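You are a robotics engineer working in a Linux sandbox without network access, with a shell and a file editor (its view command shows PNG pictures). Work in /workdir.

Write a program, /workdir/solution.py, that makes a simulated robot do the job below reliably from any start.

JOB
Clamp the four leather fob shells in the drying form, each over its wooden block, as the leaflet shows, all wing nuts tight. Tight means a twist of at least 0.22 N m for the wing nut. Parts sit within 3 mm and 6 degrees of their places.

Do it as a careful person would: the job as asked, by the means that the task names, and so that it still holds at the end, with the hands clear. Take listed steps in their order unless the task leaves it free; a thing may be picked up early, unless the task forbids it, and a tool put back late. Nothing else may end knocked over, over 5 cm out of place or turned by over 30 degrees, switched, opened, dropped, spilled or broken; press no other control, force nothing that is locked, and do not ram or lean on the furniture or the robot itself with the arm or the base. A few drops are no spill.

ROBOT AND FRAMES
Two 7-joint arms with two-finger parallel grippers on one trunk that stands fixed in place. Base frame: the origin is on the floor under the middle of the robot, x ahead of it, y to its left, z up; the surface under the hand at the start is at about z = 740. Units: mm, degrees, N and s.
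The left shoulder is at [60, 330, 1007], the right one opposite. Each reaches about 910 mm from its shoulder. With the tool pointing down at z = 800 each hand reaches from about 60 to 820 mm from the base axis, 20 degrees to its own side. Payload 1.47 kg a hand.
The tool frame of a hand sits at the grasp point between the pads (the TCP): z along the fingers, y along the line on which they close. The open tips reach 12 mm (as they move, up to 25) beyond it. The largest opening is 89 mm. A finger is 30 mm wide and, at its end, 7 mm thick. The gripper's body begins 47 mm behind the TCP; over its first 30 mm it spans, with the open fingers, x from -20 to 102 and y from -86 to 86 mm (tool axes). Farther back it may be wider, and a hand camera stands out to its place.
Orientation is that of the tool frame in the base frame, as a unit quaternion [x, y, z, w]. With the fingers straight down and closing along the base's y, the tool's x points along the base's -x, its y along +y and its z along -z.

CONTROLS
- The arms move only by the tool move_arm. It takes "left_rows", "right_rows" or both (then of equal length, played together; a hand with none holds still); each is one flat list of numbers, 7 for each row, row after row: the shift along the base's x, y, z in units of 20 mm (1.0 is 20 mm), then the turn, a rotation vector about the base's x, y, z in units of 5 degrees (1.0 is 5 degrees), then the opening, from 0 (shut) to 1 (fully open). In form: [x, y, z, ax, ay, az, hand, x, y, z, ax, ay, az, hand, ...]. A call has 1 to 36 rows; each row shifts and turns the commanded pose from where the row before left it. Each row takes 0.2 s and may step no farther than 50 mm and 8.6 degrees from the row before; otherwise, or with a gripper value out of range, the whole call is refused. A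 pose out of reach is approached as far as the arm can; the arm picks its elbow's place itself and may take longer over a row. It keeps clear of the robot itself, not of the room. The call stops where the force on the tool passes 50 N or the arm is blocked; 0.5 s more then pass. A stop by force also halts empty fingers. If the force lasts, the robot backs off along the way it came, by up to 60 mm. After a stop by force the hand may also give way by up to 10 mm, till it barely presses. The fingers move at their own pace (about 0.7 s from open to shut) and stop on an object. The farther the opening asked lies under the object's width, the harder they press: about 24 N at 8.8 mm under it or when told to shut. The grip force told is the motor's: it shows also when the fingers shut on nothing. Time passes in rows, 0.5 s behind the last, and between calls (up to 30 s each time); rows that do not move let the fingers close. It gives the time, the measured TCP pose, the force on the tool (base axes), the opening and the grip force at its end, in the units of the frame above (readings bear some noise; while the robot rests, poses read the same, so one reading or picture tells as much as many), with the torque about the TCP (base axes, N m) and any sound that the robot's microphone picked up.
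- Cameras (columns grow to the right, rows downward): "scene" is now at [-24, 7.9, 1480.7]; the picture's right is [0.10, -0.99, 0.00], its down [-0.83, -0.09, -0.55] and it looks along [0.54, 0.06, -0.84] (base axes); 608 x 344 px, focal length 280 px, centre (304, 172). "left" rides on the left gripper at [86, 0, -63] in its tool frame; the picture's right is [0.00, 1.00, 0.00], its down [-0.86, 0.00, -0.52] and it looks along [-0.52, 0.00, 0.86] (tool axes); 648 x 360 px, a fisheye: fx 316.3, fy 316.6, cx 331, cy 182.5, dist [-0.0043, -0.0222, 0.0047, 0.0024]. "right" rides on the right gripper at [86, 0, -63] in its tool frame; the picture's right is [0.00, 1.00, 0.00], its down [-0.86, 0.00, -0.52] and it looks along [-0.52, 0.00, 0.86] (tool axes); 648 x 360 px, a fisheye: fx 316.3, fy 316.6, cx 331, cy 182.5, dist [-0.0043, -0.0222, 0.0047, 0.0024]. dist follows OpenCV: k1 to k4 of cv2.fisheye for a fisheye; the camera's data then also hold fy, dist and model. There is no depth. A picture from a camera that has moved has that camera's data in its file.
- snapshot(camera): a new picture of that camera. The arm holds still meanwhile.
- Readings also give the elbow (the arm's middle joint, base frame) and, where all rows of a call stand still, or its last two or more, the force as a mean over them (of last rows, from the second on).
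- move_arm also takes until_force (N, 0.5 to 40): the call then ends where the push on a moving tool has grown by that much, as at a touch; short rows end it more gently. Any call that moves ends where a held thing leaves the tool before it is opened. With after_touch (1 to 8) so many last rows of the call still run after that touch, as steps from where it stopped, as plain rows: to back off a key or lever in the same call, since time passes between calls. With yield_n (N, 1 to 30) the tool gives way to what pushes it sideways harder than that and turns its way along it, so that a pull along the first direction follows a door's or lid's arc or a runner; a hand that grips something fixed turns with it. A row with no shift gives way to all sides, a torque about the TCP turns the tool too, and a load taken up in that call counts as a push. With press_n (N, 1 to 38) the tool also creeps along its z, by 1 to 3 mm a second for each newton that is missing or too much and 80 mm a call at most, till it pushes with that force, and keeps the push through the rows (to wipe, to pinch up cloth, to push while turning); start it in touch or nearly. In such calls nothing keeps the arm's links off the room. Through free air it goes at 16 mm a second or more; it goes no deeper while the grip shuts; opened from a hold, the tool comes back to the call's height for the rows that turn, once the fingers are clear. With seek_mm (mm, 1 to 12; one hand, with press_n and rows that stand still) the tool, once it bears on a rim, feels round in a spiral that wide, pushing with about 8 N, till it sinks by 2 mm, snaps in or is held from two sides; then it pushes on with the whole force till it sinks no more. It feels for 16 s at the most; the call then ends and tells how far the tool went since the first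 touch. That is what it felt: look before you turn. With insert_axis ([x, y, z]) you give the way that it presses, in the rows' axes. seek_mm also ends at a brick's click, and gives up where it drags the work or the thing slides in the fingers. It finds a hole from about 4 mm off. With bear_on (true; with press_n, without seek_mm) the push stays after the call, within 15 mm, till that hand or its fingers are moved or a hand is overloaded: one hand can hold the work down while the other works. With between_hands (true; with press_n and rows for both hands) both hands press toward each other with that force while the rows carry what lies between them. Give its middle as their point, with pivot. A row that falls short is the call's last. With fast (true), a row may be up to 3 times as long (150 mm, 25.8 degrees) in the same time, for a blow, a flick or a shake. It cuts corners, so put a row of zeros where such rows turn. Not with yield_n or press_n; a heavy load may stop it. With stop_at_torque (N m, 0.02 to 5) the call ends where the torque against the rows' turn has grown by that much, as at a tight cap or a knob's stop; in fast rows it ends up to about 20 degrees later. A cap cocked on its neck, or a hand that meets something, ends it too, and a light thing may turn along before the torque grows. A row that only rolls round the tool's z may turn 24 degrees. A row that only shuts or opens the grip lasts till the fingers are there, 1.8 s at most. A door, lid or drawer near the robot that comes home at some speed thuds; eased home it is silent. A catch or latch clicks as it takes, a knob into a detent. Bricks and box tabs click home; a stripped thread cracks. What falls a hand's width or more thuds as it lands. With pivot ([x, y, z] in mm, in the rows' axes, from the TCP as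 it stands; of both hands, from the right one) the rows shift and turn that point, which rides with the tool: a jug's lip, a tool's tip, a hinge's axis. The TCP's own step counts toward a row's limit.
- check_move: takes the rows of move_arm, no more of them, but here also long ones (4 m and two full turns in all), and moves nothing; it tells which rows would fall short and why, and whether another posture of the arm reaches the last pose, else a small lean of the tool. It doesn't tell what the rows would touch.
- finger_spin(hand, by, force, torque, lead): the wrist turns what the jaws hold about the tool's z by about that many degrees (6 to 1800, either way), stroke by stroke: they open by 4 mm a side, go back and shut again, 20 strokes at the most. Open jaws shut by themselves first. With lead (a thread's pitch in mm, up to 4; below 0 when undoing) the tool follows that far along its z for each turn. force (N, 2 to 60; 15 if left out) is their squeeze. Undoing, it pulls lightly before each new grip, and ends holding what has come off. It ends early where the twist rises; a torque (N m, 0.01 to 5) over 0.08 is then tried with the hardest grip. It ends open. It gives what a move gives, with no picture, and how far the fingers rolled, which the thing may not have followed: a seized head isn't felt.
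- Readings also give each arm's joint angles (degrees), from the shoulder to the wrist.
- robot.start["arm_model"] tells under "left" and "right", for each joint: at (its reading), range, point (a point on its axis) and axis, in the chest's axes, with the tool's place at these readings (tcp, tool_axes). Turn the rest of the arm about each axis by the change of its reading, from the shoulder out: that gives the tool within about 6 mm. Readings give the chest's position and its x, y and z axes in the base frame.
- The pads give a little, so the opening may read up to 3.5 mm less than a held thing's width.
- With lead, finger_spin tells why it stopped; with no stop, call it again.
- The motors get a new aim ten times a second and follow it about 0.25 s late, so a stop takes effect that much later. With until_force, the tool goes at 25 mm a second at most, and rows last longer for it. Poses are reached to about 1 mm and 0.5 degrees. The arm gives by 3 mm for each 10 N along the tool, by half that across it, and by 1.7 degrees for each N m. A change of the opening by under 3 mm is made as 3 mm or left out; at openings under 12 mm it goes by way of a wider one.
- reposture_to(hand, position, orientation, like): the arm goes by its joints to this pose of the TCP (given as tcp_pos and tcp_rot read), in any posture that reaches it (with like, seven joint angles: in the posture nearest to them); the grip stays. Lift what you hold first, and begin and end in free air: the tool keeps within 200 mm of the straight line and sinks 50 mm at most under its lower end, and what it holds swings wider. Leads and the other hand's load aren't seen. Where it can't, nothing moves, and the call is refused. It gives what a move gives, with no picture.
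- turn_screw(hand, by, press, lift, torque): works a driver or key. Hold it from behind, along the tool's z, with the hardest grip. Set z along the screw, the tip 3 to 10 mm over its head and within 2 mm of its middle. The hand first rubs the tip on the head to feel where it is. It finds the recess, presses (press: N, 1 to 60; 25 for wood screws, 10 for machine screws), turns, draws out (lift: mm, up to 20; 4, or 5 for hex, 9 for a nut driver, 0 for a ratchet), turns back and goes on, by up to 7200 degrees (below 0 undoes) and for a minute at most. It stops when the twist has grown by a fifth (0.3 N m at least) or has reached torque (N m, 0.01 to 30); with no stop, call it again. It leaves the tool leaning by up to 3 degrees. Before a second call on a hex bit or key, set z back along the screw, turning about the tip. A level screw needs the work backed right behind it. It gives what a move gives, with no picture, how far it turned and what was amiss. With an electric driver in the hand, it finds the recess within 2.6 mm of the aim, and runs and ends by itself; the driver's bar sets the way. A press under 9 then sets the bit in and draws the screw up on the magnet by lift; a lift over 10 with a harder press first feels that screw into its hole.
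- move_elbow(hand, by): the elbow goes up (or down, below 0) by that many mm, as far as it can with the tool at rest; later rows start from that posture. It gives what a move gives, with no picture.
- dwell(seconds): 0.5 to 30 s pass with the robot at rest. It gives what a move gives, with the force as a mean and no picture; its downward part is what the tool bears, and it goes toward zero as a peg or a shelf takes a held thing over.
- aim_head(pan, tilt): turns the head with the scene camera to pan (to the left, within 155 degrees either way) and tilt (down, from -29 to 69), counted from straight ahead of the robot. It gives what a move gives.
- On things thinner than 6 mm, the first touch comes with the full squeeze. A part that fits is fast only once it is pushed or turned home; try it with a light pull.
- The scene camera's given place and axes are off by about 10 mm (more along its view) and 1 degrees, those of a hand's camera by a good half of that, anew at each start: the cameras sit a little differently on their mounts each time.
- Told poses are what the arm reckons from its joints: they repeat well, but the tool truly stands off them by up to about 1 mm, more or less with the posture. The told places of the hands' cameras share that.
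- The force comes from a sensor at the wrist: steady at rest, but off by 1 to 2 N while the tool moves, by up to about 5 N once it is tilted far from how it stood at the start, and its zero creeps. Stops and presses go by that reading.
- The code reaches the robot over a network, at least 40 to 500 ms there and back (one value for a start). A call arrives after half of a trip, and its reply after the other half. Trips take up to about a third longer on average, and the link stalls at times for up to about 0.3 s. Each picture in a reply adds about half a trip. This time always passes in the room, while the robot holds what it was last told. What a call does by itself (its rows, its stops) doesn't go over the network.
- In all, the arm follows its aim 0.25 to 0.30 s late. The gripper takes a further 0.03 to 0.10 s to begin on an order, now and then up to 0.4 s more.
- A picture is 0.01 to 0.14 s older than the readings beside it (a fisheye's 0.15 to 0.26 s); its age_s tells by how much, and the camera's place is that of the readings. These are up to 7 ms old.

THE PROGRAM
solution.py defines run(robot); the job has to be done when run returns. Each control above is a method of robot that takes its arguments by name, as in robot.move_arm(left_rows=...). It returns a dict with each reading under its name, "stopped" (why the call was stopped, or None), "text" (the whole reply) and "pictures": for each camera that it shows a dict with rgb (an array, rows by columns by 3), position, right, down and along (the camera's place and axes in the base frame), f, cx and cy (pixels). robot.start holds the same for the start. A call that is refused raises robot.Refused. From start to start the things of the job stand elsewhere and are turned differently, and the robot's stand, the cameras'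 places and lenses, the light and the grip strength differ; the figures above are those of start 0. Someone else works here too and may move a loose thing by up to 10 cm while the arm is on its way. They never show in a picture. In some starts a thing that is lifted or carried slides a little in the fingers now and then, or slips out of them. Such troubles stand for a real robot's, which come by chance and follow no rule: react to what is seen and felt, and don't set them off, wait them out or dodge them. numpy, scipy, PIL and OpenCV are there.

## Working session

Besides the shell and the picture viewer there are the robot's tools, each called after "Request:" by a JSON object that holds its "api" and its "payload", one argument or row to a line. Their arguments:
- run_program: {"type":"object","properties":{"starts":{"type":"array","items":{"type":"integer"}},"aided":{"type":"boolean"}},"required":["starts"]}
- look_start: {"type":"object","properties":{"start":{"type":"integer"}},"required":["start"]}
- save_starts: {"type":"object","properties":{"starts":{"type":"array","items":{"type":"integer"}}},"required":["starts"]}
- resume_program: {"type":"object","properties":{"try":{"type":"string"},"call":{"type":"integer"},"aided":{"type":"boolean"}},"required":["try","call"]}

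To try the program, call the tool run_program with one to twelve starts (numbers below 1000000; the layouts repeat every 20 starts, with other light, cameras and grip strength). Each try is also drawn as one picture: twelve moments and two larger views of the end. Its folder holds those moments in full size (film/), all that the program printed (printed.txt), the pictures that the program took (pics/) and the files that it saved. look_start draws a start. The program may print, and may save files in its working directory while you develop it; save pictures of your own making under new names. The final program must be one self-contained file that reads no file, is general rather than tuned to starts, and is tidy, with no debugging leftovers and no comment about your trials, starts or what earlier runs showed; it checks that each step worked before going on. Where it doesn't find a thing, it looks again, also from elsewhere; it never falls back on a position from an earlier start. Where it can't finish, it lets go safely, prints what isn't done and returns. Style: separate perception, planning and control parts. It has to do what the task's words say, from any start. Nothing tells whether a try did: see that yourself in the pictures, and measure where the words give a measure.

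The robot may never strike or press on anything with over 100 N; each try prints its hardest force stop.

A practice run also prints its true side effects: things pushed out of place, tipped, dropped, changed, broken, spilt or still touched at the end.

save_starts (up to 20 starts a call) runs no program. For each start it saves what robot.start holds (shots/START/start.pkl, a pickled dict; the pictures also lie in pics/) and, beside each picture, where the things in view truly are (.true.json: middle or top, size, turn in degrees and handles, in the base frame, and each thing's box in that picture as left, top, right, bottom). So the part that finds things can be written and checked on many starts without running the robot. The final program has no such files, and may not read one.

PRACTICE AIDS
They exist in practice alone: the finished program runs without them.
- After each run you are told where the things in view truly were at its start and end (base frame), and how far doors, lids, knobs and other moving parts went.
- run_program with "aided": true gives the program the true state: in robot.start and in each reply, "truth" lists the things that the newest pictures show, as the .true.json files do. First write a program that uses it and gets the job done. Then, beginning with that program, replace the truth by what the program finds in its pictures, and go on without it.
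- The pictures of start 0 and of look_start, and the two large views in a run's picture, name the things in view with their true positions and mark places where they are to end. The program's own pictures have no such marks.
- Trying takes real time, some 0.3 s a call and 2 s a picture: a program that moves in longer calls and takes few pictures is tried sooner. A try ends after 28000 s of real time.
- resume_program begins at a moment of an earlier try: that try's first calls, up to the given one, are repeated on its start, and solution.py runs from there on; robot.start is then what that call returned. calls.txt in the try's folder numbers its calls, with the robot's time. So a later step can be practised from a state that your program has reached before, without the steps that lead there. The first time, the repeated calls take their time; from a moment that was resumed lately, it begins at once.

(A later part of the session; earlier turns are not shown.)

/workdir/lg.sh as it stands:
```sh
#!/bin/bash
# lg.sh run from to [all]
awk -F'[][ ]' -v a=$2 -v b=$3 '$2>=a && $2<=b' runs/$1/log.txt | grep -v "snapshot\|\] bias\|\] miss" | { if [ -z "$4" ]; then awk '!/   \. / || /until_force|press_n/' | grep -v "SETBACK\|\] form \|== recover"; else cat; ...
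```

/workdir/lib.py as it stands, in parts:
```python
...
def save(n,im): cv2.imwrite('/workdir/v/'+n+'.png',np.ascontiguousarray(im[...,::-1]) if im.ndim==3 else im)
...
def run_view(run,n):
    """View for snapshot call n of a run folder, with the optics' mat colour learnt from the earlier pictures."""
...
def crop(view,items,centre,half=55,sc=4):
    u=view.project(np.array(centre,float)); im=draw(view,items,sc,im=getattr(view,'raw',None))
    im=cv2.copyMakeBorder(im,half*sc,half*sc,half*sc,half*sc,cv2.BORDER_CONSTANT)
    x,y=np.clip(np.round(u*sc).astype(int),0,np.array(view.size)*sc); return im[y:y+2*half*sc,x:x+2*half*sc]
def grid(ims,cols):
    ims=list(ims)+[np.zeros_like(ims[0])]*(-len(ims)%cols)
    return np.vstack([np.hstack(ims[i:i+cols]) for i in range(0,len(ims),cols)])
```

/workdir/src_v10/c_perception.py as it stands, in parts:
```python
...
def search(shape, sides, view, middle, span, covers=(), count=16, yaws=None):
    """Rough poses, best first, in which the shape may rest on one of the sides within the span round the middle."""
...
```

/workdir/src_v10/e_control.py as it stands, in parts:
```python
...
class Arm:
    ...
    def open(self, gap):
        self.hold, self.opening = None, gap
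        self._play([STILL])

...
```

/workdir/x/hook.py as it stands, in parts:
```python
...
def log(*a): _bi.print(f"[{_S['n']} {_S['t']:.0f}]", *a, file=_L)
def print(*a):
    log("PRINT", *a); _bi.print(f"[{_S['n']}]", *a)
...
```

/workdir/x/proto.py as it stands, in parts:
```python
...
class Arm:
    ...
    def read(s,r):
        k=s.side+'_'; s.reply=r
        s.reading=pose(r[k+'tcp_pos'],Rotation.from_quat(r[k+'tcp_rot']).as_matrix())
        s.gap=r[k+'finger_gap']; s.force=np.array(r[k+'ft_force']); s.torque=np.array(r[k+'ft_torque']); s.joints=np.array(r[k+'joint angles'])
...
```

```bash
cd /workdir && ./lg.sh 025_start2007 609 660 | cut -c1-230; echo; ./lg.sh 025_start2014 559 640 | cut -c1-230
```

```text
[609 1069] PRINT Trying again, as the test let the part fall.
[613 1074] == survey [ 556.1 -121.4 892.9]
[615 1077] spot washer [ 601. -148. 742.] t16 m0.96
[615 1077] spot 
[615 1077] == examine washer [108. -45.]
[615 1077] grasp right [ 601.9 -142.5 766.2] tw -115 ln 18 cr 0.4 w 24.2/40 cost 14.9 det 0
[619 1080] identify washer c[ 601.3 -147.5 742.4] yaw -2.0 tilt 15.9 q0.98 d0.94 v1.00 -> washer c[ 599.9 -148.7 747.1] yaw -7.3 tilt 21.6 q0.83 d0.76 v1.00 
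[619 1080] grasp right [ 599.9 -148.7 766.5] tw -109 ln 0 cr 6.0 w 24.2/40 cost 6.4 det 0
[619 1080] == take
[621 1089] . move_arm r 11 {'until_force': 5} [ 600.5 -148.7 770.3] tw -109.2 ln 0.2 gap 40.0 F [-0.1, -0.8, -0.3] TOUCH
[623 1092] PRINT Trying again, as the fingers closed to 0 mm, not 24 mm.
[627 1098] == survey [ 599.3 -148.1 816.8]
[629 1101] spot washer [ 599. -144. 743.] t13 m0.88
[629 1101] spot 
[629 1101] == examine washer [108. -45.]
[629 1101] grasp right [ 599.2 -138.8 767.2] tw -110 ln 18 cr 0.5 w 24.2/40 cost 14.9 det 0
[633 1105] identify washer c[ 599.1 -143.9 742.8] yaw 2.6 tilt 12.9 q0.91 d0.92 v1.00 -> washer c[ 598.8 -142.8 744. ] yaw 12.9 tilt 14.6 q0.82 d0.88 v1.00 
[633 1105] grasp right [ 598.6 -137.7 768.1] tw -108 ln 18 cr 0.4 w 24.1/40 cost 14.7 det 0
[633 1105] == take
[636 1116] . move_arm r 13 {'until_force': 5} [ 599.3 -138.3 768.7] tw -108.2 ln 18.1 gap 40.0 F [0.2, -0.9, -0.8] 
[638 1118] == insert washer [108. -45.]
[643 1128] held [-0.2 0.7 -0.5 0. -0.1 -0.1] q0.99 d0.80 v0.68 [546.9 -64.4 807.4] 
[643 1128] has_washer False washer c[537.1 -56.9 771.3] yaw -125.6 tilt 0.1 q0.16 d0.80 v0.52
[643 1128] stud [-0.8 0.4 -0. ] q0.75 v1.00
[647 1134] . move_arm r 8 {'until_force': 2.5} [536. -57.5 798.7] tw 102.8 ln 33.0 gap 23.2 F [0.3, -0.4, -0.8] TOUCH
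[648 1135] . move_arm r 2 {'press_n': 4} [536.4 -57.3 798.6] tw 102.9 ln 33.1 gap 23.2 F [-0.2, -2.1, 5.7] 
[649 1135] held [-0.3 -0. 0.4 -0. -0.7 -0.1] q0.88 d0.80 v0.69 [538.3 -56.5 773.3] 
[649 1135] lower True [ 1.4 -0.7 2.1 -0.9 -1. 0.1]
[652 1138] home True washer [ 0.4 0.6 -1.2 -0.3 0.6 0.3] m0.75 
[652 1138] == install washer [-108. 45.]
[652 1138] == examine washer [-108. 45.]
[652 1138] PRINT Trying again, as the washer is out of reach.
[657 1146] == survey [536.1 -56.5 883.7]
[660 1153] spot 
[660 1153] spot 
[660 1153] == survey [582.1 -52.8 756.2]

[559 984] PRINT Trying again, as the test let the part fall.
[563 989] == survey [701. -30.2 901.4]
[565 992] spot washer [708. -18. 741.] t1 m0.98
[565 992] spot washer [710. -21. 754.] t9 m0.70
[565 992] == examine washer [108. -45.]
[565 992] grasp right [709. -19.2 766.1] tw -38 ln 25 cr 3.5 w 24.2/40 cost 19.3 det 0
[569 997] identify washer c[707.6 -18.3 740.5] yaw 17.6 tilt 1.1 q0.99 d0.98 v1.00 -> washer c[707.2 -18.7 739.9] yaw 19.7 tilt 2.5 q0.93 d0.94 v1.00 
[569 997] grasp right [709.8 -19.4 765.4] tw -36 ln 23 cr 4.3 w 24.2/40 cost 19.6 det 0
[569 997] == take
[571 1003] . move_arm r 15 {'until_force': 5} [710.3 -18.7 768.3] tw -36.1 ln 22.3 gap 40.0 F [-1.6, -0.2, 3.8] 
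[573 1006] == insert washer [108. -45.]
[575 1008] held [-0.3 0.1 -1.1 -0.1 2.6 -0.4] q0.96 d0.34 v0.78 [553.8 -6.9 806.5] 
[575 1008] has_washer False washer c[564.4 -13.9 769.6] yaw -1.4 tilt 0.0 q0.10 d0.80 v0.53
[575 1008] stud [ 0.6 -0.7 -0. ] q0.73 v1.00
[579 1015] . move_arm r 8 {'until_force': 2.5} [568.1 -17. 797.9] tw -63.3 ln 22.7 gap 23.3 F [-0.1, 0.2, 0.7] TOUCH
[580 1015] held [-0.2 0.1 0.2 -0. -0.6 -0.2] q0.90 d0.44 v0.78 [564.6 -14.8 769.1] 
[580 1015] lower True [-0.2 0.2 -0.5 0.2 0.1 0.1]
[583 1018] home True washer [ 0.7 0.8 -0.8 0.2 -0.1 0. ] m0.89 
[583 1018] == install washer [-108. 45.]
[583 1018] == examine washer [-108. 45.]
[583 1018] PRINT Trying again, as the washer is out of reach.
[587 1023] == survey [567.3 -16.6 887.1]
[589 1026] spot 
[589 1026] spot 
[589 1026] == survey [610. -6.8 755.6]
[591 1028] spot 
[591 1028] spot 
[591 1028] == survey [612.4 93.1 755.6]
[594 1033] spot 
[594 1033] spot 
[594 1033] == survey [410.1 -2. 755.6]
[597 1039] spot 
[597 1039] == survey [ 605.2 -206.8 755.6]
[599 1042] spot 
[599 1042] == survey [614.9 193.1 755.7]
[603 1050] spot 
[603 1050] spot 
[603 1050] == survey [810. -11.7 755.6]
[608 1058] spot washer [822. 261. 756.] t62 m0.62
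[608 1058] == survey [ 405.3 -202. 755.6]
[613 1067] spot 
[613 1067] == survey [414.9 197.9 755.7]
[618 1078] spot 
[618 1078] == survey [ 805.2 -211.6 755.6]
[621 1083] spot 
[621 1083] == survey [814.8 188.3 755.7]
[625 1091] spot washer [826. 261. 753.] t39 m0.80
[625 1091] == examine washer [-108. 45.]
[625 1091] PRINT Trying again, as the washer is out of reach.
[629 1098] == survey [ 773.1 163.1 1005.7]
[631 1100] spot 
[631 1100] spot 
[631 1100] == survey [814.9 188.6 756.5]
[633 1103] spot washer [826. 262. 753.] t39 m0.78
[633 1103] == examine washer [-108. 45.]
[633 1103] PRINT Trying again, as the washer is out of reach.
[637 1109] == survey [ 772.7 164.5 1004.8]
[639 1112] spot washer [825. 260. 756.] t53 m0.70
[639 1112] spot 
[639 1112] == survey [815.1 188.8 756.5]
```

```bash
cd /workdir && ./lg.sh 025_start2012 1026 1588 | grep -v "== survey\|spot *$\|== examine" | cut -c1-210 | head -90
```

```text
[1026 1811] PRINT Trying again, as the test let the part fall.
[1032 1818] spot nut [668. 46. 754.] t91 m0.63
[1032 1818] spot nut [587. 14. 778.] t87 m0.49
[1032 1818] PRINT Trying again, as the nut is out of reach.
[1038 1826] spot nut [668. 44. 751.] t91 m0.67
[1038 1826] spot nut [582. 2. 780.] t74 m0.48
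[1038 1826] grasp right [247.1 61.5 767.3] tw -22 ln 0 cr 4.4 w 38.1/54 cost 70.6 det 1
[1044 1838] identify nut c[240.3 55.4 750.6] yaw -48.0 tilt 95.5 q0.86 d0.80 v0.40 -> nut c[223.2 93.2 760.4] yaw -153.7 tilt 72.9 q0.73 d0.80 v1.00 
[1044 1838] grasp right [226.6 84.2 774.2] tw -132 ln 0 cr 1.1 w 34.9/51 cost 65.1 det 1
[1049 1850] identify nut c[223.2 93.2 760.4] yaw -153.7 tilt 72.9 q0.73 d0.80 v1.00 -> None 
[1052 1862] PRINT Trying again, as the nut is out of reach.
[1071 1898] spot nut [578. -0. 772.] t94 m0.52; nut [477. 25. 778.] t116 m0.50
[1073 1902] spot nut [658. 43. 751.] t118 m0.55; nut [664. 65. 750.] t99 m0.53
[1075 1905] spot nut [ 559. -213. 777.] t112 m0.61; nut [578. -2. 775.] t93 m0.55
[1075 1905] grasp left [ 567.1 -210.5 816.1] tw 32 ln 25 cr 11.3 DRAG [11.6 43.5 0. ]
[1079 1910] identify nut c[ 559.2 -213.2 776.7] yaw 117.1 tilt 112.3 q0.67 d0.80 v0.59 -> None 
[1094 1945] spot nut [576. 7. 777.] t88 m0.57
[1094 1945] grasp left [578.2 -1.2 793.1] tw -42 ln 0 cr 1.1 w 38.2/54 cost 62.6 det 1
[1099 1952] identify nut c[575.8 7.4 777. ] yaw -164.2 tilt 88.2 q0.62 d0.80 v0.86 -> None 
[1103 1965] spot nut [660. 54. 753.] t90 m0.53
[1103 1965] spot nut [573. 8. 778.] t105 m0.54
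[1115 1989] spot nut [573. 5. 764.] t101 m0.56
[1117 1992] spot nut [660. 47. 750.] t123 m0.72
[1117 1992] grasp left [493.8 28.9 798. ] tw 73 ln 0 cr 0.4 w 38.1/54 cost 180.9 det 3
[1121 1996] identify nut c[486.3 22.9 780.7] yaw 128.7 tilt 112.7 q0.59 d0.80 v0.80 -> None 
[1123 2004] spot nut [578. -2. 770.] t115 m0.58; nut [475. 18. 775.] t88 m0.46
[1123 2004] grasp left [650.6 46.5 764.4] tw -151 ln 0 cr 161.6 w 38.5/55 cost 304.3 det 2
[1127 2010] identify nut c[660.1 46.7 749.8] yaw 93.8 tilt 123.4 q0.79 d0.80 v0.58 -> nut c[658.8 46.1 751.9] yaw -58.0 tilt 67.8 q0.70 d0.80 v1.00 
[1127 2010] PRINT Trying again, as the nut is out of reach.
[1133 2023] spot nut [668. 45. 753.] t116 m0.66
[1133 2023] spot nut [579. 11. 779.] t75 m0.47
[1135 2026] spot nut [666. 50. 756.] t82 m0.72
[1137 2030] spot nut [572. 7. 775.] t101 m0.54; nut [ 566. -133. 776.] t126 m0.47
[1139 2033] spot nut [665. 61. 752.] t91 m0.48; nut [668. 37. 755.] t116 m0.46
[1141 2036] spot nut [659. 46. 749.] t127 m0.69
[1143 2039] spot nut [579. -1. 784.] t85 m0.48; nut [ 557. -210. 779.] t115 m0.46
[1149 2050] spot nut [ 448. -212. 775.] t121 m0.62; nut [ 513. -102. 783.] t175 m0.55; nut [ 466. -231. 781.] t8 m0.47
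[1178 2107] spot nut [ 232. -353. 754.] t168 m0.51; nut [ 232. -303. 758.] t96 m0.50; nut [ 229. -391. 753.] t168 m0.49
[1186 2120] grasp right [ 512.6 -101.4 796.1] tw -45 ln 0 cr 0.3 w 38.3/54 cost 120.6 det 2
[1190 2127] identify nut c[ 512.6 -101.6 783.3] yaw 72.3 tilt 174.7 q0.59 d0.80 v1.00 -> None 
[1193 2138] spot nut [571. 5. 776.] t83 m0.55; nut [471. 9. 776.] t86 m0.51
[1195 2141] spot nut [665. 50. 756.] t82 m0.70
[1197 2144] spot nut [578. -0. 768.] t122 m0.64; nut [475. 17. 775.] t88 m0.60; nut [515. -99. 779.] t10 m0.48; nut [490. -28. 775.] t122 m0.46
[1197 2144] grasp right [573.9 6.7 785.6] tw 82 ln 30 cr 160.8 w 38.3/54 cost 243.2 det 1
[1202 2150] identify nut c[578.2 -0.4 768.5] yaw 25.3 tilt 122.3 q0.69 d0.80 v0.85 -> None 
[1204 2160] spot nut [659. 47. 752.] t88 m0.55
[1204 2160] spot nut [485. 23. 785.] t107 m0.55; nut [577. 9. 778.] t81 m0.53; nut [ 516. -104. 776.] t118 m0.47
[1206 2163] spot nut [665. 50. 756.] t82 m0.76
[1206 2163] grasp right [ 451.5 -219.9 795.3] tw -85 ln 30 cr 2.9 w 38.4/54 cost 82.2 det 1
[1210 2169] identify nut c[ 448.3 -212.3 774.8] yaw -159.2 tilt 120.9 q0.67 d0.80 v0.69 -> None 
[1212 2178] spot nut [ 241. -388. 754.] t176 m0.48
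[1212 2178] spot nut [516. -87. 772.] t136 m0.49; nut [ 545. -229. 784.] t113 m0.48
[1212 2178] grasp left [474.7 17.4 790.8] tw -76 ln 0 cr 0.2 w 38.1/54 cost 78.5 det 1
[1218 2189] identify nut c[474.7 17.4 774.7] yaw 156.7 tilt 87.9 q0.65 d0.80 v0.74 -> None 
[1221 2199] spot nut [578. -2. 769.] t114 m0.59; nut [476. 18. 771.] t112 m0.49
[1221 2199] grasp right [657.5 53.4 775.1] tw 122 ln 30 cr 305.7 w 38.0/46 cost 394.3 det 1
[1228 2212] identify nut c[664.8 49.9 755.9] yaw 64.4 tilt 81.7 q0.83 d0.80 v0.60 -> nut c[658.6 46.6 751.9] yaw -57.8 tilt 67.9 q0.67 d0.80 v1.00 
[1228 2212] PRINT Trying again, as the nut is out of reach.
[1235 2226] spot nut [655. 54. 750.] t113 m0.60; nut [818. 138. 755.] t178 m0.48; nut [665. 31. 751.] t120 m0.45
[1235 2226] spot nut [581. 5. 779.] t87 m0.47; nut [600. -20. 779.] t12 m0.47
[1238 2231] spot nut [666. 40. 750.] t119 m0.66; nut [655. 58. 749.] t121 m0.48
[1240 2233] spot nut [670. 104. 752.] t122 m0.49
[1240 2233] spot nut [578. -0. 767.] t125 m0.64; nut [474. 18. 776.] t84 m0.55; nut [490. -29. 776.] t121 m0.45
[1244 2242] spot nut [663. 50. 754.] t170 m0.58; nut [661. 29. 751.] t117 m0.47
[1247 2247] spot nut [651. 51. 755.] t175 m0.52
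[1249 2251] spot nut [575. 8. 764.] t133 m0.50
[1255 2261] spot nut [ 553. -222. 775.] t86 m0.58; nut [ 449. -212. 777.] t119 m0.57; nut [513. -86. 776.] t125 m0.57
[1268 2287] spot nut [695. 583. 750.] t117 m0.51
[1283 2318] spot nut [ 232. -440. 753.] t173 m0.51; nut [ 234. -371. 757.] t173 m0.50; nut [ 233. -394. 756.] t173 m0.49
[1291 2332] grasp right [512.7 -76. 793.3] tw 63 ln 0 cr 3.3 w 38.0/54 cost 124.7 det 2
[1298 2348] identify nut c[513. -85.5 776.3] yaw 1.9 tilt 125.0 q0.62 d0.80 v1.00 -> None 
[1300 2357] spot nut [574. 6. 776.] t111 m0.58; nut [471. 10. 777.] t84 m0.53
[1302 2360] spot nut [666. 49. 754.] t85 m0.68
[1304 2363] spot nut [578. -1. 767.] t127 m0.64; nut [489. -29. 772.] t123 m0.48
[1308 2370] spot nut [668. 47. 754.] t87 m0.74
[1311 2377] spot nut [660. 47. 750.] t124 m0.64
[1313 2380] spot nut [ 559. -214. 774.] t117 m0.59; nut [579. -1. 784.] t91 m0.52
[1319 2390] spot nut [ 448. -212. 773.] t120 m0.63; nut [ 553. -222. 774.] t95 m0.62; nut [ 540. -174. 768.] t124 m0.50
[1347 2448] spot nut [ 232. -397. 754.] t174 m0.50; nut [ 233. -448. 754.] t173 m0.49
[1355 2461] grasp right [ 550.6 -218.6 789.2] tw -165 ln 0 cr 177.6 w 38.5/54 cost 316.3 det 2
[1359 2467] identify nut c[ 559.3 -214.5 774. ] yaw 118.2 tilt 117.5 q0.69 d0.80 v0.54 -> None 
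[1361 2473] spot nut [518. -90. 780.] t120 m0.51; nut [ 517. -119. 780.] t164 m0.45
[1365 2482] spot nut [667. 41. 751.] t118 m0.68
[1367 2484] spot nut [670. 103. 751.] t119 m0.47
[1367 2484] spot nut [578. 0. 768.] t123 m0.65; nut [ 546. -127. 772.] t94 m0.61; nut [ 515. -103. 783.] t169 m0.58; nut [474. 18. 777.] t87 m0.54; nut [490. -27. 776.] t122 m0.47
[1367 2484] grasp right [ 547.2 -120.3 804.9] tw 52 ln 0 cr 5.3 DRAG [-11.6 -43.5 0. ]
[1371 2490] identify nut c[ 545.9 -127. 771.5] yaw 168.6 tilt 94.3 q0.66 d0.80 v0.97 -> None 
[1374 2502] spot nut [ 563. -215. 775.] t122 m0.49; nut [ 540. -174. 772.] t93 m0.46; nut [ 509. -100. 780.] t168 m0.45
[1378 2510] spot nut [665. 39. 749.] t124 m0.69; nut [654. 58. 748.] t119 m0.51
[1380 2512] spot nut [671. 104. 751.] t122 m0.50
```

```bash
cd /workdir && ./lg.sh 025_start2007 541 612 | cut -c1-230; cat > t92.py <<'EOF'
from lib import *
# t92.py "[(run,n,(x,y,z)),...]" [half]
ims=[]; half=int(sys.argv[2]) if len(sys.argv)>2 else 110
for run,n,c in eval(sys.argv[1]):
    run=glob.glob(f'/workdir/runs/{run[:3]}_start{run[4:]}')[0].split('/')[-1]
    v=run_view(run,n); im=crop(v,[],c,half=half,sc=2).copy(); cv2.putText(im,f"{run[-4:]} {n}",(2,14),0,0.5,(255,255,0),1); ims.append(im)
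save('a',grid(ims,4))
EOF
python3 t92.py "[('025_2007',n,(705,156,751)) for n in (547,551,561)]+[('025_2014',n,(824,261,750)) for n in (625,633)]+[('025_2012',n,(660,46,752)) for n in (1032,1125,1127)]" || ls runs/025_start2007/look5[4-7]*
```

```text
[541 976] PRINT Trying again, as the test let the part fall.
[545 981] == survey [671.4 146.5 902.5]
[549 989] spot 
[549 989] spot 
[549 989] == survey [600.7 145.8 755.6]
[551 991] spot 
[551 991] spot 
[551 991] == survey [591.2 46.3 755.6]
[553 993] spot 
[553 993] spot 
[553 993] == survey [799.8 126.9 755.6]
[555 997] spot washer [706. 158. 754.] t61 m0.87
[555 997] == examine washer [-108. -45.]
[555 997] PRINT Trying again, as the washer is out of reach.
[559 1002] == survey [ 757.8 101.3 1004.6]
[561 1004] spot washer [708. 157. 757.] t53 m0.79
[561 1004] spot washer [712. 152. 780.] t56 m0.69
[561 1004] == examine washer [-108. -45.]
[561 1004] PRINT Trying again, as the washer is out of reach.
[565 1010] == survey [717.6 78.2 945.7]
[567 1012] spot 
[567 1012] spot 
[567 1012] == survey [799.8 128.6 756.1]
[569 1014] spot washer [707. 158. 754.] t61 m0.88
[569 1014] == examine washer [-108. -45.]
[569 1014] PRINT Trying again, as the washer is out of reach.
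[573 1020] == survey [ 757.9 104.2 1004.9]
[575 1022] spot washer [708. 158. 755.] t53 m0.76
[575 1022] spot washer [712. 153. 780.] t56 m0.71
[575 1022] == examine washer [-108. -45.]
[575 1022] grasp left [ 446.4 -189.1 770.3] tw 44 ln 1 cr 2.8 w 24.2/40 cost 3.1 det 0
[580 1029] identify washer c[ 446.2 -189.3 748.7] yaw 21.0 tilt 0.9 q0.98 d0.62 v1.00 -> washer c[ 448.9 -188.8 756.4] yaw 18.5 tilt 1.7 q0.86 d0.84 v1.00 
[580 1029] grasp left [ 449.2 -188.3 777.9] tw 42 ln 2 cr 0.7 w 24.2/40 cost 1.0 det 0
[580 1029] == take
[582 1032] . move_arm l 5 {'until_force': 5} [ 449. -189.1 776.6] tw 41.6 ln 1.6 gap 40.4 F [-1.2, 0.5, -0.2] 
[584 1035] == insert washer [-108. -45.]
[586 1038] held [-0.2 -0.2 0. 1.1 0.9 0.5] q0.91 d0.28 v0.74 [546.4 152.8 807. ] 
[586 1038] has_washer False washer c[557.1 157.5 771.3] yaw 54.8 tilt 0.0 q0.08 d0.80 v0.56
[586 1038] stud [ 0.2 0.3 -0. ] q0.80 v1.00
[588 1042] . move_arm l 8 {'until_force': 2.5} [557.4 158.5 806.5] tw 44.2 ln 1.7 gap 23.6 F [-1.6, 0.4, -0.1] TOUCH
[589 1043] . move_arm l 2 {'press_n': 4} [557.3 158.4 803.6] tw 44.2 ln 1.7 gap 23.6 F [-1.3, 0.5, -0.3] 
[590 1044] . move_arm l 5 {'until_force': 2.5} [557.4 158.2 794.4] tw 44.2 ln 1.7 gap 23.6 F [-1.4, 0.3, -0.3] TOUCH
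[591 1046] . move_arm l 2 {'press_n': 4} [557.4 158.1 794.3] tw 44.3 ln 1.5 gap 23.6 F [-4.1, 1.2, 5.5] 
[592 1046] held [ 0.1 -0. -0.2 0.3 0. 0. ] q0.87 d0.23 v0.74 [557.6 158. 773.7] 
[592 1046] lower True [ 0.2 -0.2 2.4 0.1 -0.2 -0. ]
[595 1049] home True washer [-0.4 -0.6 -1.1 0.4 0.4 0.3] m0.78 
[595 1049] == install washer [108. -45.]
[595 1049] == examine washer [108. -45.]
[595 1049] grasp right [ 382.4 -189.2 770.1] tw -26 ln 4 cr 2.6 w 24.2/40 cost 8.6 det 0
[601 1057] identify washer c[ 380.9 -189.2 748.6] yaw -2.8 tilt 3.9 q0.99 d0.72 v1.00 -> washer c[ 384.2 -189.7 755.7] yaw -2.2 tilt 0.6 q0.88 d0.83 v1.00 
[601 1057] grasp right [ 384.1 -189.5 777.3] tw -26 ln 1 cr 0.7 w 24.2/40 cost 5.0 det 0
[601 1057] == take
[603 1061] . move_arm r 5 {'until_force': 5} [ 383.1 -191. 777.8] tw -25.5 ln 0.3 gap 40.0 F [0.1, -0.9, -0.9] 
[606 1064] held [ 0.1 0.6 -0.6 0.3 0.6 -0.5] q0.98 d0.37 v0.76 [ 385. -190.6 781.8] 
[607 1066] INJECT drop washer [ 569.8 -130.5 787.4] tilt 44 local [178.5 -6.4 31.1]
[609 1069] PRINT Trying again, as the test let the part fall.
runs/025_start2007/look54.pk
runs/025_start2007/look545.pk
runs/025_start2007/look549.pk
runs/025_start2007/look551.pk
runs/025_start2007/look553.pk
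runs/025_start2007/look555.pk
runs/025_start2007/look559.pk
runs/025_start2007/look56.pk
runs/025_start2007/look561.pk
runs/025_start2007/look565.pk
runs/025_start2007/look567.pk
runs/025_start2007/look569.pk
runs/025_start2007/look573.pk
runs/025_start2007/look575.pk
runs/025_start2007/look578.pkTraceback (most recent call last):
  File "/workdir/t92.py", line 6, in <module>
    v=run_view(run,n); im=crop(v,[],c,half=half,sc=2).copy(); cv2.putText(im,f"{run[-4:]} {n}",(2,14),0,0.5,(255,255,0),1); ims.append(im)
  File "/workdir/lib.py", line 38, in run_view
    f=pics[looks.index(n)]; side=f.split('_')[-1][:-4]
           ~~~~~~~~~~~^^^
ValueError: 547 is not in list
```

```bash
cd /workdir && python3 t92.py "[('025_2007',n,(705,156,751)) for n in (549,555,561)]+[('025_2014',n,(824,261,750)) for n in (625,633)]+[('025_2012',n,(660,46,752)) for n in (1032,1125,1127)]"
```

```text
(no output)
```

View /workdir/v/a.png

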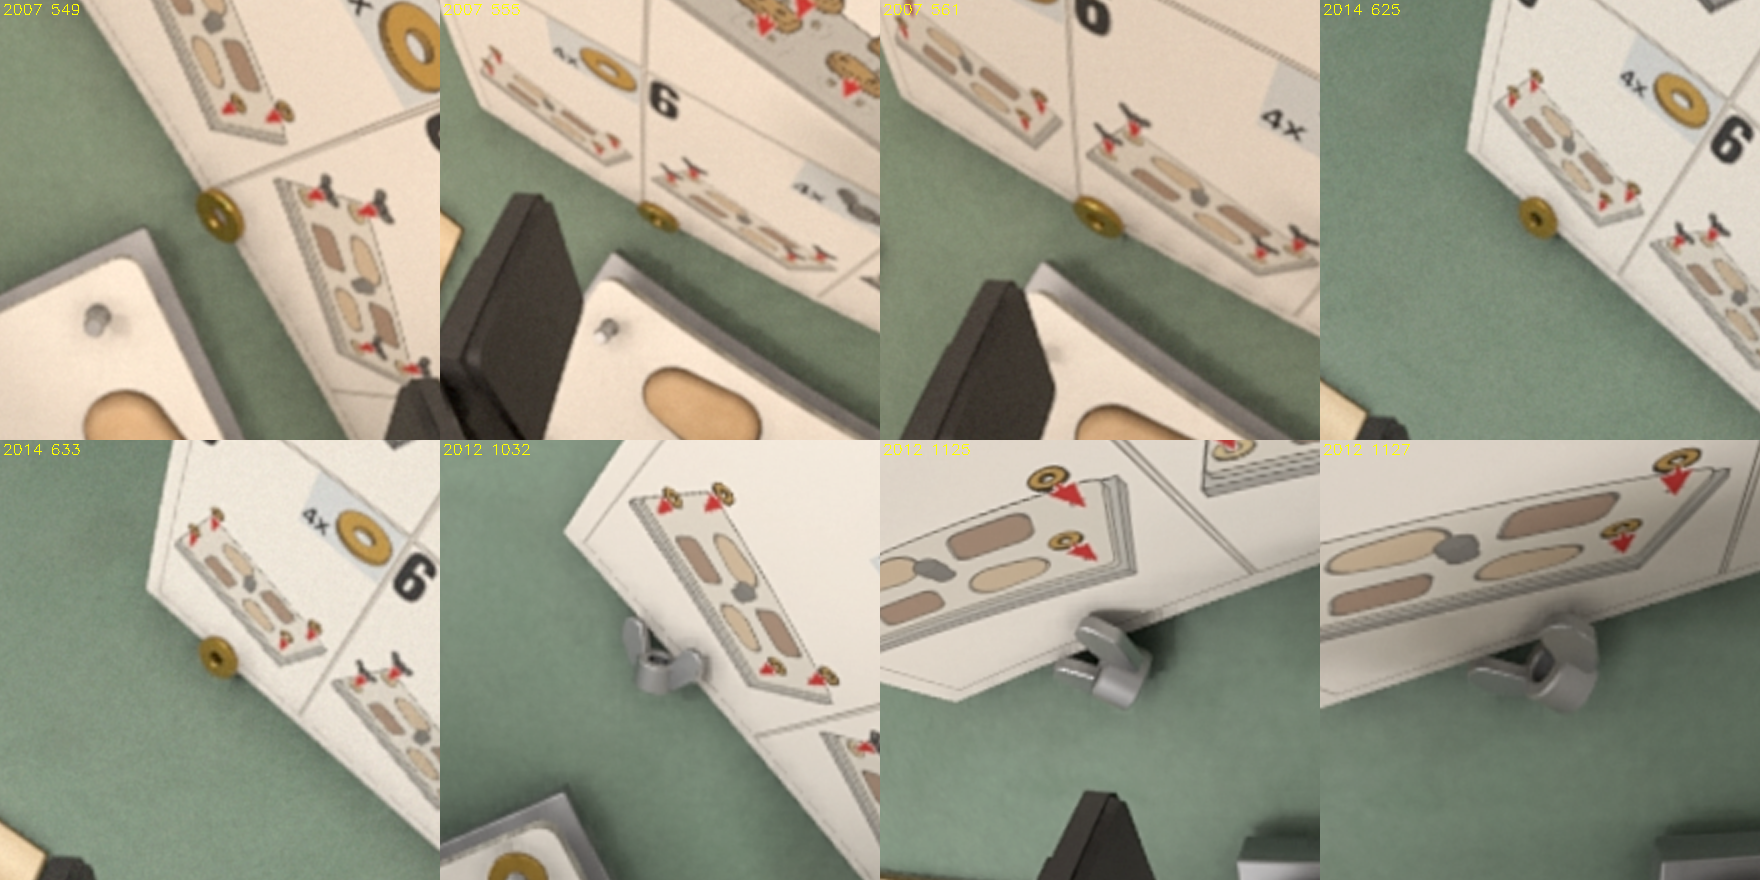

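```bash
cd /workdir && cat > t93.py <<'EOF'
import glob,re,sys,numpy as np
tot=0
for f in sorted(glob.glob('runs/02[0-5]_*/log.txt')+glob.glob('runs/01[4-9]_*/log.txt')):
    L=open(f).read().split('\n'); base=None; pos=None; ctx=''; tot+=1
    for i,l in enumerate(L):
        m=re.search(r'form \w+ \[.*?\] \[(.*?)\] yaw (\S+)',l)
        if m: base=np.array([float(x) for x in m[1].split()]); yaw=np.radians(float(m[2]))
        m=re.search(r'\. move_arm . \d+ (\{.*?\})? *\[(.*?)\]',l)
        if m: pos=np.array([float(x) for x in m[2].split()])
        m=re.search(r'== (take|insert|put_down|screw|wring)',l)
        if m: ctx=m[1]
        if 'PRINT' in l and 'slipped' in l:
            def loc(p): d=p[:2]-base[:2]; return np.round([d[0]*np.cos(yaw)+d[1]*np.sin(yaw),-d[0]*np.sin(yaw)+d[1]*np.cos(yaw)]).astype(int)
            name=re.search(r'as the (.*) slipped',l)[1]
            nx=next((re.search(r'-> (.*?) c\[(.*?)\] yaw \S+ tilt (\S+)',x) for x in L[i:] if '] identify' in x and '-> None' not in x),None)
            print(f.split('/')[1],name,ctx,'at',loc(pos),'z%.0f'%pos[2],'next seen',nx and (loc(np.array([float(x) for x in nx[2].split()])),nx[3]))
print(tot)
EOF
python3 t93.py
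```

```text
015_start112 wing nut insert at [220  97] z845 next seen (array([282, 222]), '0.9')
015_start117 oval block insert at [-213 -131] z826 next seen (array([-165,  -92]), '169.5')
015_start120 wing nut put_down at [235  73] z815 next seen (array([310,  82]), '122.8')
017_start142 oval block insert at [-200   35] z846 next seen (array([-192,   46]), '0.3')
017_start142 oval block insert at [-26 -11] z829 next seen (array([-34,   3]), '1.2')
017_start142 oval block insert at [-261  -53] z847 next seen (array([-224,  -53]), '11.0')
017_start142 square block insert at [-252 -176] z851 next seen (array([-251, -174]), '0.8')
017_start142 oval shell insert at [-89 -70] z846 next seen (array([-85, -91]), '22.6')
017_start142 oval shell insert at [-169   13] z846 next seen (array([-175,   23]), '2.3')
017_start142 washer insert at [185  -4] z845 next seen (array([164, -25]), '1.5')
017_start142 washer insert at [-73 -60] z845 next seen (array([ 206, -150]), '2.7')
017_start142 washer insert at [131 -90] z846 next seen (array([-73, -64]), '1.9')
017_start147 square shell insert at [-154  -85] z828 next seen (array([-231, -119]), '1.0')
017_start149 oval block insert at [-171   42] z847 next seen (array([-166,   42]), '7.3')
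017_start149 square block insert at [45 34] z848 next seen (array([45, 33]), '0.3')
017_start149 oval block insert at [-71  -4] z852 next seen (array([45, 34]), '0.4')
017_start149 oval shell insert at [ 35 -35] z851 next seen (array([ 44, -34]), '0.9')
017_start149 square shell insert at [28 39] z848 next seen (array([24, 44]), '17.7')
017_start149 frame insert at [  -1 -213] z860 next seen (array([  -2, -213]), '0.1')
017_start149 washer insert at [ 244 -168] z846 next seen (array([ 241, -166]), '0.1')
017_start149 washer insert at [  89 -123] z859 next seen (array([  96, -121]), '2.8')
017_start149 wing nut put_down at [  67 -163] z782 next seen (array([  66, -198]), '89.7')
017_start149 wing nut put_down at [  65 -182] z790 next seen (array([  20, -220]), '92.1')
017_start149 wing nut insert at [157  65] z854 next seen None
017_start150 oval block insert at [-229 -158] z846 next seen (array([-205, -148]), '163.7')
017_start150 oval shell insert at [-319 -284] z852 next seen (array([-330, -284]), '9.5')
017_start150 washer insert at [230 -27] z847 next seen (array([231, -28]), '3.6')
017_start150 washer insert at [ 226 -158] z845 next seen (array([ 225, -158]), '1.5')
017_start150 wing nut insert at [  97 -107] z851 next seen (array([108,  46]), '0.6')
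017_start150 wing nut insert at [369  79] z856 next seen (array([370,  74]), '1.0')
017_start150 wing nut insert at [-97  50] z868 next seen (array([-17, 108]), '9.0')
017_start151 oval block insert at [-109  -89] z834 next seen (array([-124,  -88]), '34.9')
017_start151 square block insert at [-269 -234] z849 next seen (array([-270, -231]), '0.8')
017_start151 oval shell insert at [-167  -57] z846 next seen (array([-161,  -47]), '10.8')
017_start151 oval shell insert at [-106  -17] z848 next seen (array([-115,  -12]), '30.9')
017_start151 square shell insert at [-202  -92] z847 next seen (array([-202,  -91]), '2.8')
017_start151 frame insert at [ -30 -140] z861 next seen (array([ -30, -143]), '6.2')
017_start151 washer insert at [115 -55] z849 next seen (array([ 250, -167]), '0.6')
017_start151 wing nut insert at [310 -27] z854 next seen (array([314, -93]), '2.5')
017_start151 wing nut insert at [-302  110] z852 next seen (array([108,  44]), '1.5')
017_start151 wing nut insert at [119 -51] z919 next seen (array([302, -58]), '90.9')
017_start151 wing nut insert at [242 165] z854 next seen (array([329, 144]), '122.0')
017_start154 oval block insert at [-208   57] z829 next seen (array([-224,   55]), '0.6')
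021_start1005 square block insert at [-195  -47] z852 next seen (array([-198,  -47]), '1.2')
021_start1005 square shell insert at [44 34] z852 next seen (array([45, 35]), '1.2')
021_start1005 oval shell insert at [-173 -114] z851 next seen (array([-148, -115]), '8.2')
021_start1005 frame insert at [  8 -90] z865 next seen (array([  17, -103]), '21.8')
021_start1005 washer insert at [209 -66] z844 next seen (array([216, -70]), '1.1')
021_start1005 wing nut insert at [185 -62] z852 next seen (array([203, -42]), '90.0')
021_start1014 oval block insert at [-106   19] z848 next seen (array([-105,   13]), '0.6')
021_start1014 square block insert at [-45 -34] z847 next seen (array([-45, -33]), '0.3')
021_start1014 oval shell insert at [-360 -169] z848 next seen (array([236, -45]), '3.1')
021_start1014 square shell insert at [-76 -26] z837 next seen (array([-78, -16]), '13.6')
021_start1014 frame insert at [   3 -158] z860 next seen (array([   1, -154]), '0.6')
021_start1014 washer insert at [237  15] z846 next seen (array([236, -48]), '1.5')
021_start1014 washer insert at [254  24] z801 next seen (array([259,  29]), '0.8')
021_start1014 washer put_down at [  18 -135] z826 next seen (array([  47, -115]), '0.6')
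021_start1014 washer insert at [ 67 -97] z846 next seen (array([ 67, -95]), '2.8')
021_start1014 washer insert at [  2 -33] z862 next seen (array([  3, -33]), '3.6')
021_start1053 square shell insert at [-168   59] z826 next seen (array([-243,   80]), '0.7')
021_start1053 wing nut put_down at [368 285] z814 next seen (array([252, 210]), '90.5')
021_start142 oval block take at [-201   36] z796 next seen (array([-204,   39]), '8.7')
021_start142 oval block insert at [-201   39] z847 next seen (array([-192,   37]), '0.9')
021_start142 oval block insert at [-261  -51] z847 next seen (array([-222,  -88]), '170.7')
021_start149 oval block insert at [-170   41] z847 next seen (array([-146,   39]), '21.9')
021_start149 square block insert at [46 33] z847 next seen (array([44, 35]), '0.4')
021_start149 oval block insert at [-71  -4] z850 next seen (array([46, 33]), '0.3')
021_start149 oval shell insert at [ 36 -35] z852 next seen (array([ 45, -34]), '0.2')
021_start149 square shell insert at [27 38] z848 next seen (array([22, 34]), '12.3')
021_start149 frame insert at [   0 -212] z858 next seen (array([   0, -208]), '0.1')
021_start149 washer insert at [ 242 -172] z846 next seen (array([ 243, -173]), '1.6')
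021_start149 washer insert at [ 106 -134] z861 next seen (array([ 90, -87]), '2.0')
021_start205 wing nut put_down at [ 213 -166] z822 next seen (array([ 129, -210]), '89.6')
022_start1005 square block insert at [-195  -46] z852 next seen (array([-191,  -36]), '0.3')
022_start1005 square shell insert at [41 35] z852 next seen (array([45, 34]), '1.2')
022_start1005 oval shell insert at [-172 -114] z851 next seen (array([-149, -111]), '6.6')
022_start1005 frame insert at [ 10 -89] z864 next seen (array([   6, -114]), '20.1')
022_start1005 washer insert at [242 -65] z844 next seen (array([241, -66]), '19.8')
022_start1005 wing nut insert at [186 -60] z853 next seen (array([187, -61]), '1.5')
022_start1014 oval block insert at [-106   18] z849 next seen (array([-106,   12]), '0.8')
022_start1014 square block insert at [-45 -36] z828 next seen (array([-62, -67]), '178.7')
022_start1014 square block put_down at [-529  -67] z808 next seen (array([-575,  -37]), '178.4')
022_start123 square block insert at [-94 -12] z828 next seen (array([-162,  -29]), '0.3')
022_start123 square block insert at [-169 -106] z828 next seen (array([-167, -101]), '0.3')
022_start123 wing nut put_down at [332 -15] z799 next seen (array([363, -93]), '91.8')
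022_start142 oval block insert at [-201   36] z845 next seen (array([-188,   37]), '1.1')
022_start142 oval block insert at [-261  -51] z848 next seen (array([-254,  -49]), '0.8')
022_start142 square block insert at [-247 -171] z849 next seen (array([-244, -168]), '0.9')
022_start142 oval shell insert at [-89 -70] z847 next seen (array([-397,  -19]), '2.3')
022_start142 oval shell insert at [-63 -20] z848 next seen (array([-64, -23]), '19.3')
022_start142 washer insert at [185  -5] z845 next seen (array([184,  -5]), '26.2')
022_start142 washer insert at [-73 -60] z845 next seen (array([ 208, -149]), '0.9')
022_start142 washer insert at [126 -90] z845 next seen (array([137, -88]), '2.3')
022_start142 washer take at [-71 -69] z819 next seen (array([ -69, -114]), '1.2')
022_start142 wing nut insert at [ 118 -115] z832 next seen (array([ 197, -136]), '1.5')
022_start149 oval block insert at [-171   42] z848 next seen (array([-151,   -3]), '179.6')
022_start149 oval block take at [-173   10] z801 next seen (array([-173,    9]), '178.3')
022_start149 square block insert at [-184  -17] z813 next seen (array([-204,  -22]), '0.9')
022_start149 oval block insert at [-99  73] z937 next seen (array([45, 34]), '0.3')
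022_start149 oval shell insert at [ 35 -34] z847 next seen (array([ 45, -33]), '0.8')
022_start149 square shell insert at [29 38] z853 next seen (array([25, 44]), '15.9')
022_start149 frame insert at [   0 -213] z859 next seen (array([  -2, -212]), '0.0')
022_start149 washer insert at [ 242 -174] z844 next seen (array([ 242, -175]), '88.5')
022_start149 washer insert at [ 130 -158] z848 next seen (array([ 124, -164]), '2.3')
022_start149 wing nut insert at [121  -7] z851 next seen (array([ 317, -114]), '1.1')
022_start149 wing nut insert at [-61 -67] z853 next seen (array([ -32, -110]), '90.8')
022_start149 wing nut insert at [283  94] z853 next seen (array([303,  91]), '88.9')
023_start1002 oval block insert at [-105    7] z844 next seen (array([-112,   18]), '0.5')
023_start1002 oval block insert at [-36  34] z847 next seen (array([-44,  34]), '0.3')
023_start1002 square block insert at [-222 -154] z851 next seen (array([-220, -172]), '0.1')
023_start1002 oval shell insert at [ 37 -34] z847 next seen (array([ 44, -35]), '1.3')
023_start1002 oval shell insert at [-389  -19] z848 next seen (array([-392,   -8]), '0.6')
023_start1002 square shell insert at [-305   47] z827 next seen (array([-391,   66]), '1.3')
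023_start1002 frame insert at [ -15 -121] z859 next seen (array([ -14, -123]), '8.7')
023_start1002 frame insert at [ -9 -92] z844 next seen (array([ -13, -126]), '8.5')
023_start1002 washer insert at [219 -23] z845 next seen (array([219, -22]), '0.6')
023_start1002 washer insert at [ 156 -101] z845 next seen (array([ 154, -102]), '2.3')
023_start1002 washer insert at [ 202 -214] z846 next seen (array([ 201, -215]), '0.7')
023_start1002 wing nut insert at [-60 -66] z854 next seen (array([-130, -107]), '2.0')
023_start1002 wing nut insert at [373  51] z854 next seen (array([369,  46]), '1.3')
023_start1002 wing nut insert at [134  83] z893 next seen (array([169,  84]), '90.6')
023_start1011 oval block insert at [-180 -117] z834 next seen (array([-165, -104]), '178.5')
023_start1011 square block insert at [-38   3] z848 next seen (array([-39,   3]), '0.2')
023_start1011 oval block insert at [292 156] z834 next seen (array([306, 152]), '0.4')
023_start1011 oval shell insert at [-250  -66] z852 next seen (array([-249,  -68]), '1.8')
023_start1011 square shell insert at [-279   52] z849 next seen (array([-279,   65]), '5.6')
023_start1011 oval shell insert at [-106  -19] z849 next seen (array([-114,  -12]), '31.9')
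023_start1011 square shell insert at [-85 -49] z847 next seen (array([-95, -61]), '25.1')
023_start1011 washer insert at [156  33] z846 next seen (array([157,  33]), '0.3')
023_start1011 washer insert at [238 -44] z850 next seen (array([250, -60]), '1.2')
023_start1011 washer insert at [-99  38] z848 next seen (array([-98,  37]), '49.4')
023_start1011 wing nut insert at [112  -4] z851 next seen (array([116,  23]), '87.6')
023_start1011 wing nut insert at [287 -70] z853 next seen (array([286, -72]), '1.0')
023_start1011 wing nut insert at [-217   65] z850 next seen (array([-181,  113]), '89.2')
023_start1014 oval block insert at [-106   19] z848 next seen (array([-105,   13]), '0.8')
023_start1014 square block insert at [-45 -34] z847 next seen (array([-45, -34]), '0.5')
023_start1014 oval shell insert at [-360 -167] z850 next seen (array([-353, -162]), '19.9')
023_start1014 square shell insert at [-76 -27] z838 next seen (array([-79, -15]), '13.3')
023_start1014 frame insert at [   3 -157] z859 next seen (array([   2, -152]), '0.5')
023_start1014 washer insert at [238  14] z845 next seen (array([233,  17]), '0.9')
023_start1014 washer insert at [172 -84] z845 next seen (array([161, -85]), '5.6')
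023_start1014 washer insert at [106 -45] z810 next seen (array([110, -44]), '1.8')
023_start1014 washer insert at [ 13 -34] z857 next seen (array([ 13, -33]), '12.9')
023_start1014 wing nut insert at [115  33] z858 next seen (array([188,  43]), '91.9')
023_start1014 wing nut insert at [103 -56] z858 next seen (array([ 127, -145]), '1.9')
023_start1023 oval shell insert at [-250 -157] z847 next seen (array([-249, -146]), '1.7')
023_start1023 oval shell insert at [-116   10] z848 next seen (array([-142,    9]), '18.4')
023_start1023 square shell insert at [-365 -140] z847 next seen (array([-365, -146]), '0.7')
023_start1023 frame insert at [  -6 -169] z859 next seen (array([  -5, -166]), '0.2')
023_start1023 washer insert at [-12 -58] z844 next seen (array([ -9, -66]), '2.4')
023_start1023 washer insert at [ 176 -100] z845 next seen (array([ 178, -100]), '1.1')
023_start1023 wing nut insert at [281 -59] z852 next seen (array([282, -61]), '1.6')
023_start1023 wing nut insert at [  68 -122] z853 next seen (array([  72, -126]), '2.8')
023_start1036 square block insert at [-152  -35] z847 next seen (array([-153,  -30]), '12.6')
023_start1036 oval block insert at [-37  34] z834 next seen (array([-45,  34]), '0.2')
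023_start1036 square block insert at [-162 -224] z837 next seen (array([-150, -219]), '175.3')
023_start1036 square shell insert at [-284   26] z853 next seen (array([-292,   23]), '1.0')
023_start1036 frame insert at [   1 -160] z859 next seen (array([   0, -155]), '0.3')
023_start1036 washer insert at [102  34] z851 next seen (array([106,  30]), '2.6')
023_start1036 washer insert at [105 -45] z845 next seen (array([ 271, -114]), '1.1')
023_start1036 washer insert at [ 273 -179] z853 next seen (array([ 273, -180]), '1.4')
023_start1036 washer insert at [ 19 -23] z855 next seen (array([ 17, -22]), '16.5')
023_start1036 wing nut insert at [ 174 -129] z852 next seen (array([ 138, -146]), '2.0')
023_start1036 wing nut insert at [296 -49] z857 next seen (array([297, -47]), '1.1')
023_start1036 wing nut insert at [-32  61] z856 next seen (array([  1, 134]), '88.1')
023_start1047 oval block insert at [-101 -109] z831 next seen (array([-99, -98]), '0.8')
023_start1047 square block insert at [44 35] z833 next seen (array([45, 34]), '0.1')
023_start1047 oval shell insert at [-119  -62] z847 next seen (array([-120,  -85]), '24.3')
023_start1047 frame insert at [  10 -190] z859 next seen (array([   9, -190]), '0.1')
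023_start1047 washer insert at [156 -50] z844 next seen (array([169, -55]), '0.8')
023_start1047 washer insert at [ 248 -118] z845 next seen (array([ 250, -121]), '3.9')
023_start1047 washer insert at [199 -91] z825 next seen (array([ 249, -120]), '0.2')
023_start1047 washer insert at [ -7 -24] z860 next seen (array([ -5, -24]), '1.0')
023_start1047 wing nut insert at [312 -50] z854 next seen (array([313, -51]), '1.2')
023_start1047 wing nut insert at [ 318 -111] z852 next seen (array([330, -88]), '123.1')
023_start1047 wing nut put_down at [331 -46] z819 next seen (array([338, -79]), '123.3')
023_start1047 wing nut insert at [417 179] z854 next seen (array([449, 211]), '89.6')
023_start1047 wing nut put_down at [450 172] z791 next seen (array([418, 221]), '89.6')
023_start126 square shell insert at [-172   72] z827 next seen (array([-259,   98]), '6.4')
023_start140 square block insert at [-73 -19] z829 next seen (array([-152,  -56]), '19.8')
023_start140 oval block insert at [-139    8] z824 next seen (array([-123,  -16]), '0.9')
023_start140 square shell insert at [-236 -124] z829 next seen (array([-315, -160]), '0.3')
024_start2000 oval block take at [-172 -162] z801 next seen (array([-169, -160]), '0.6')
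024_start2002 square shell put_down at [-565  -80] z837 next seen (array([-594,  -46]), '179.1')
024_start2003 frame take at [  -9 -208] z806 next seen (array([ -10, -208]), '0.2')
024_start2003 washer take at [87 39] z820 next seen (array([90, 32]), '0.6')
024_start2004 washer take at [ 46 150] z794 next seen (array([  7, 128]), '1.6')
024_start2006 wing nut insert at [131  43] z849 next seen (array([  5, 163]), '172.5')
024_start2007 oval block insert at [-37  34] z866 next seen (array([-45,  35]), '1.5')
024_start2007 square block insert at [-250  -89] z828 next seen (array([-276,  -96]), '0.8')
024_start2007 square shell put_down at [-383  123] z813 next seen (array([-377,  136]), '178.6')
024_start2011 wing nut put_down at [364 202] z776 next seen (array([ 151, -188]), '87.3')
024_start2016 washer insert at [ 74 -31] z842 next seen (array([11, 18]), '9.1')
025_start2001 wing nut put_down at [407 160] z811 next seen (array([ 296, -155]), '1.2')
025_start2001 wing nut take at [376 173] z836 next seen (array([284, 213]), '91.7')
025_start2013 oval shell take at [-351  -91] z808 next seen (array([-386,  -75]), '2.4')
025_start2013 wing nut put_down at [-335   13] z814 next seen (array([-306,  -42]), '91.6')
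025_start2015 oval block insert at [-35  35] z812 next seen (array([-46,  33]), '15.7')
025_start2016 square block put_down at [-479 -132] z808 next seen (array([-507, -145]), '179.2')
025_start2016 washer take at [ 41 108] z793 next seen (array([ 34, 105]), '1.4')
025_start2016 wing nut take at [209 163] z882 next seen (array([289, 188]), '121.5')
025_start2016 wing nut put_down at [357 220] z782 next seen (array([400, 166]), '91.6')
025_start2017 oval block put_down at [-90  45] z828 next seen (array([-104,  -14]), '0.7')
025_start2017 oval shell insert at [-499  -91] z796 next seen (array([-499,  -95]), '1.2')
025_start2017 wing nut put_down at [330 110] z811 next seen (array([299,  82]), '88.1')
87
```

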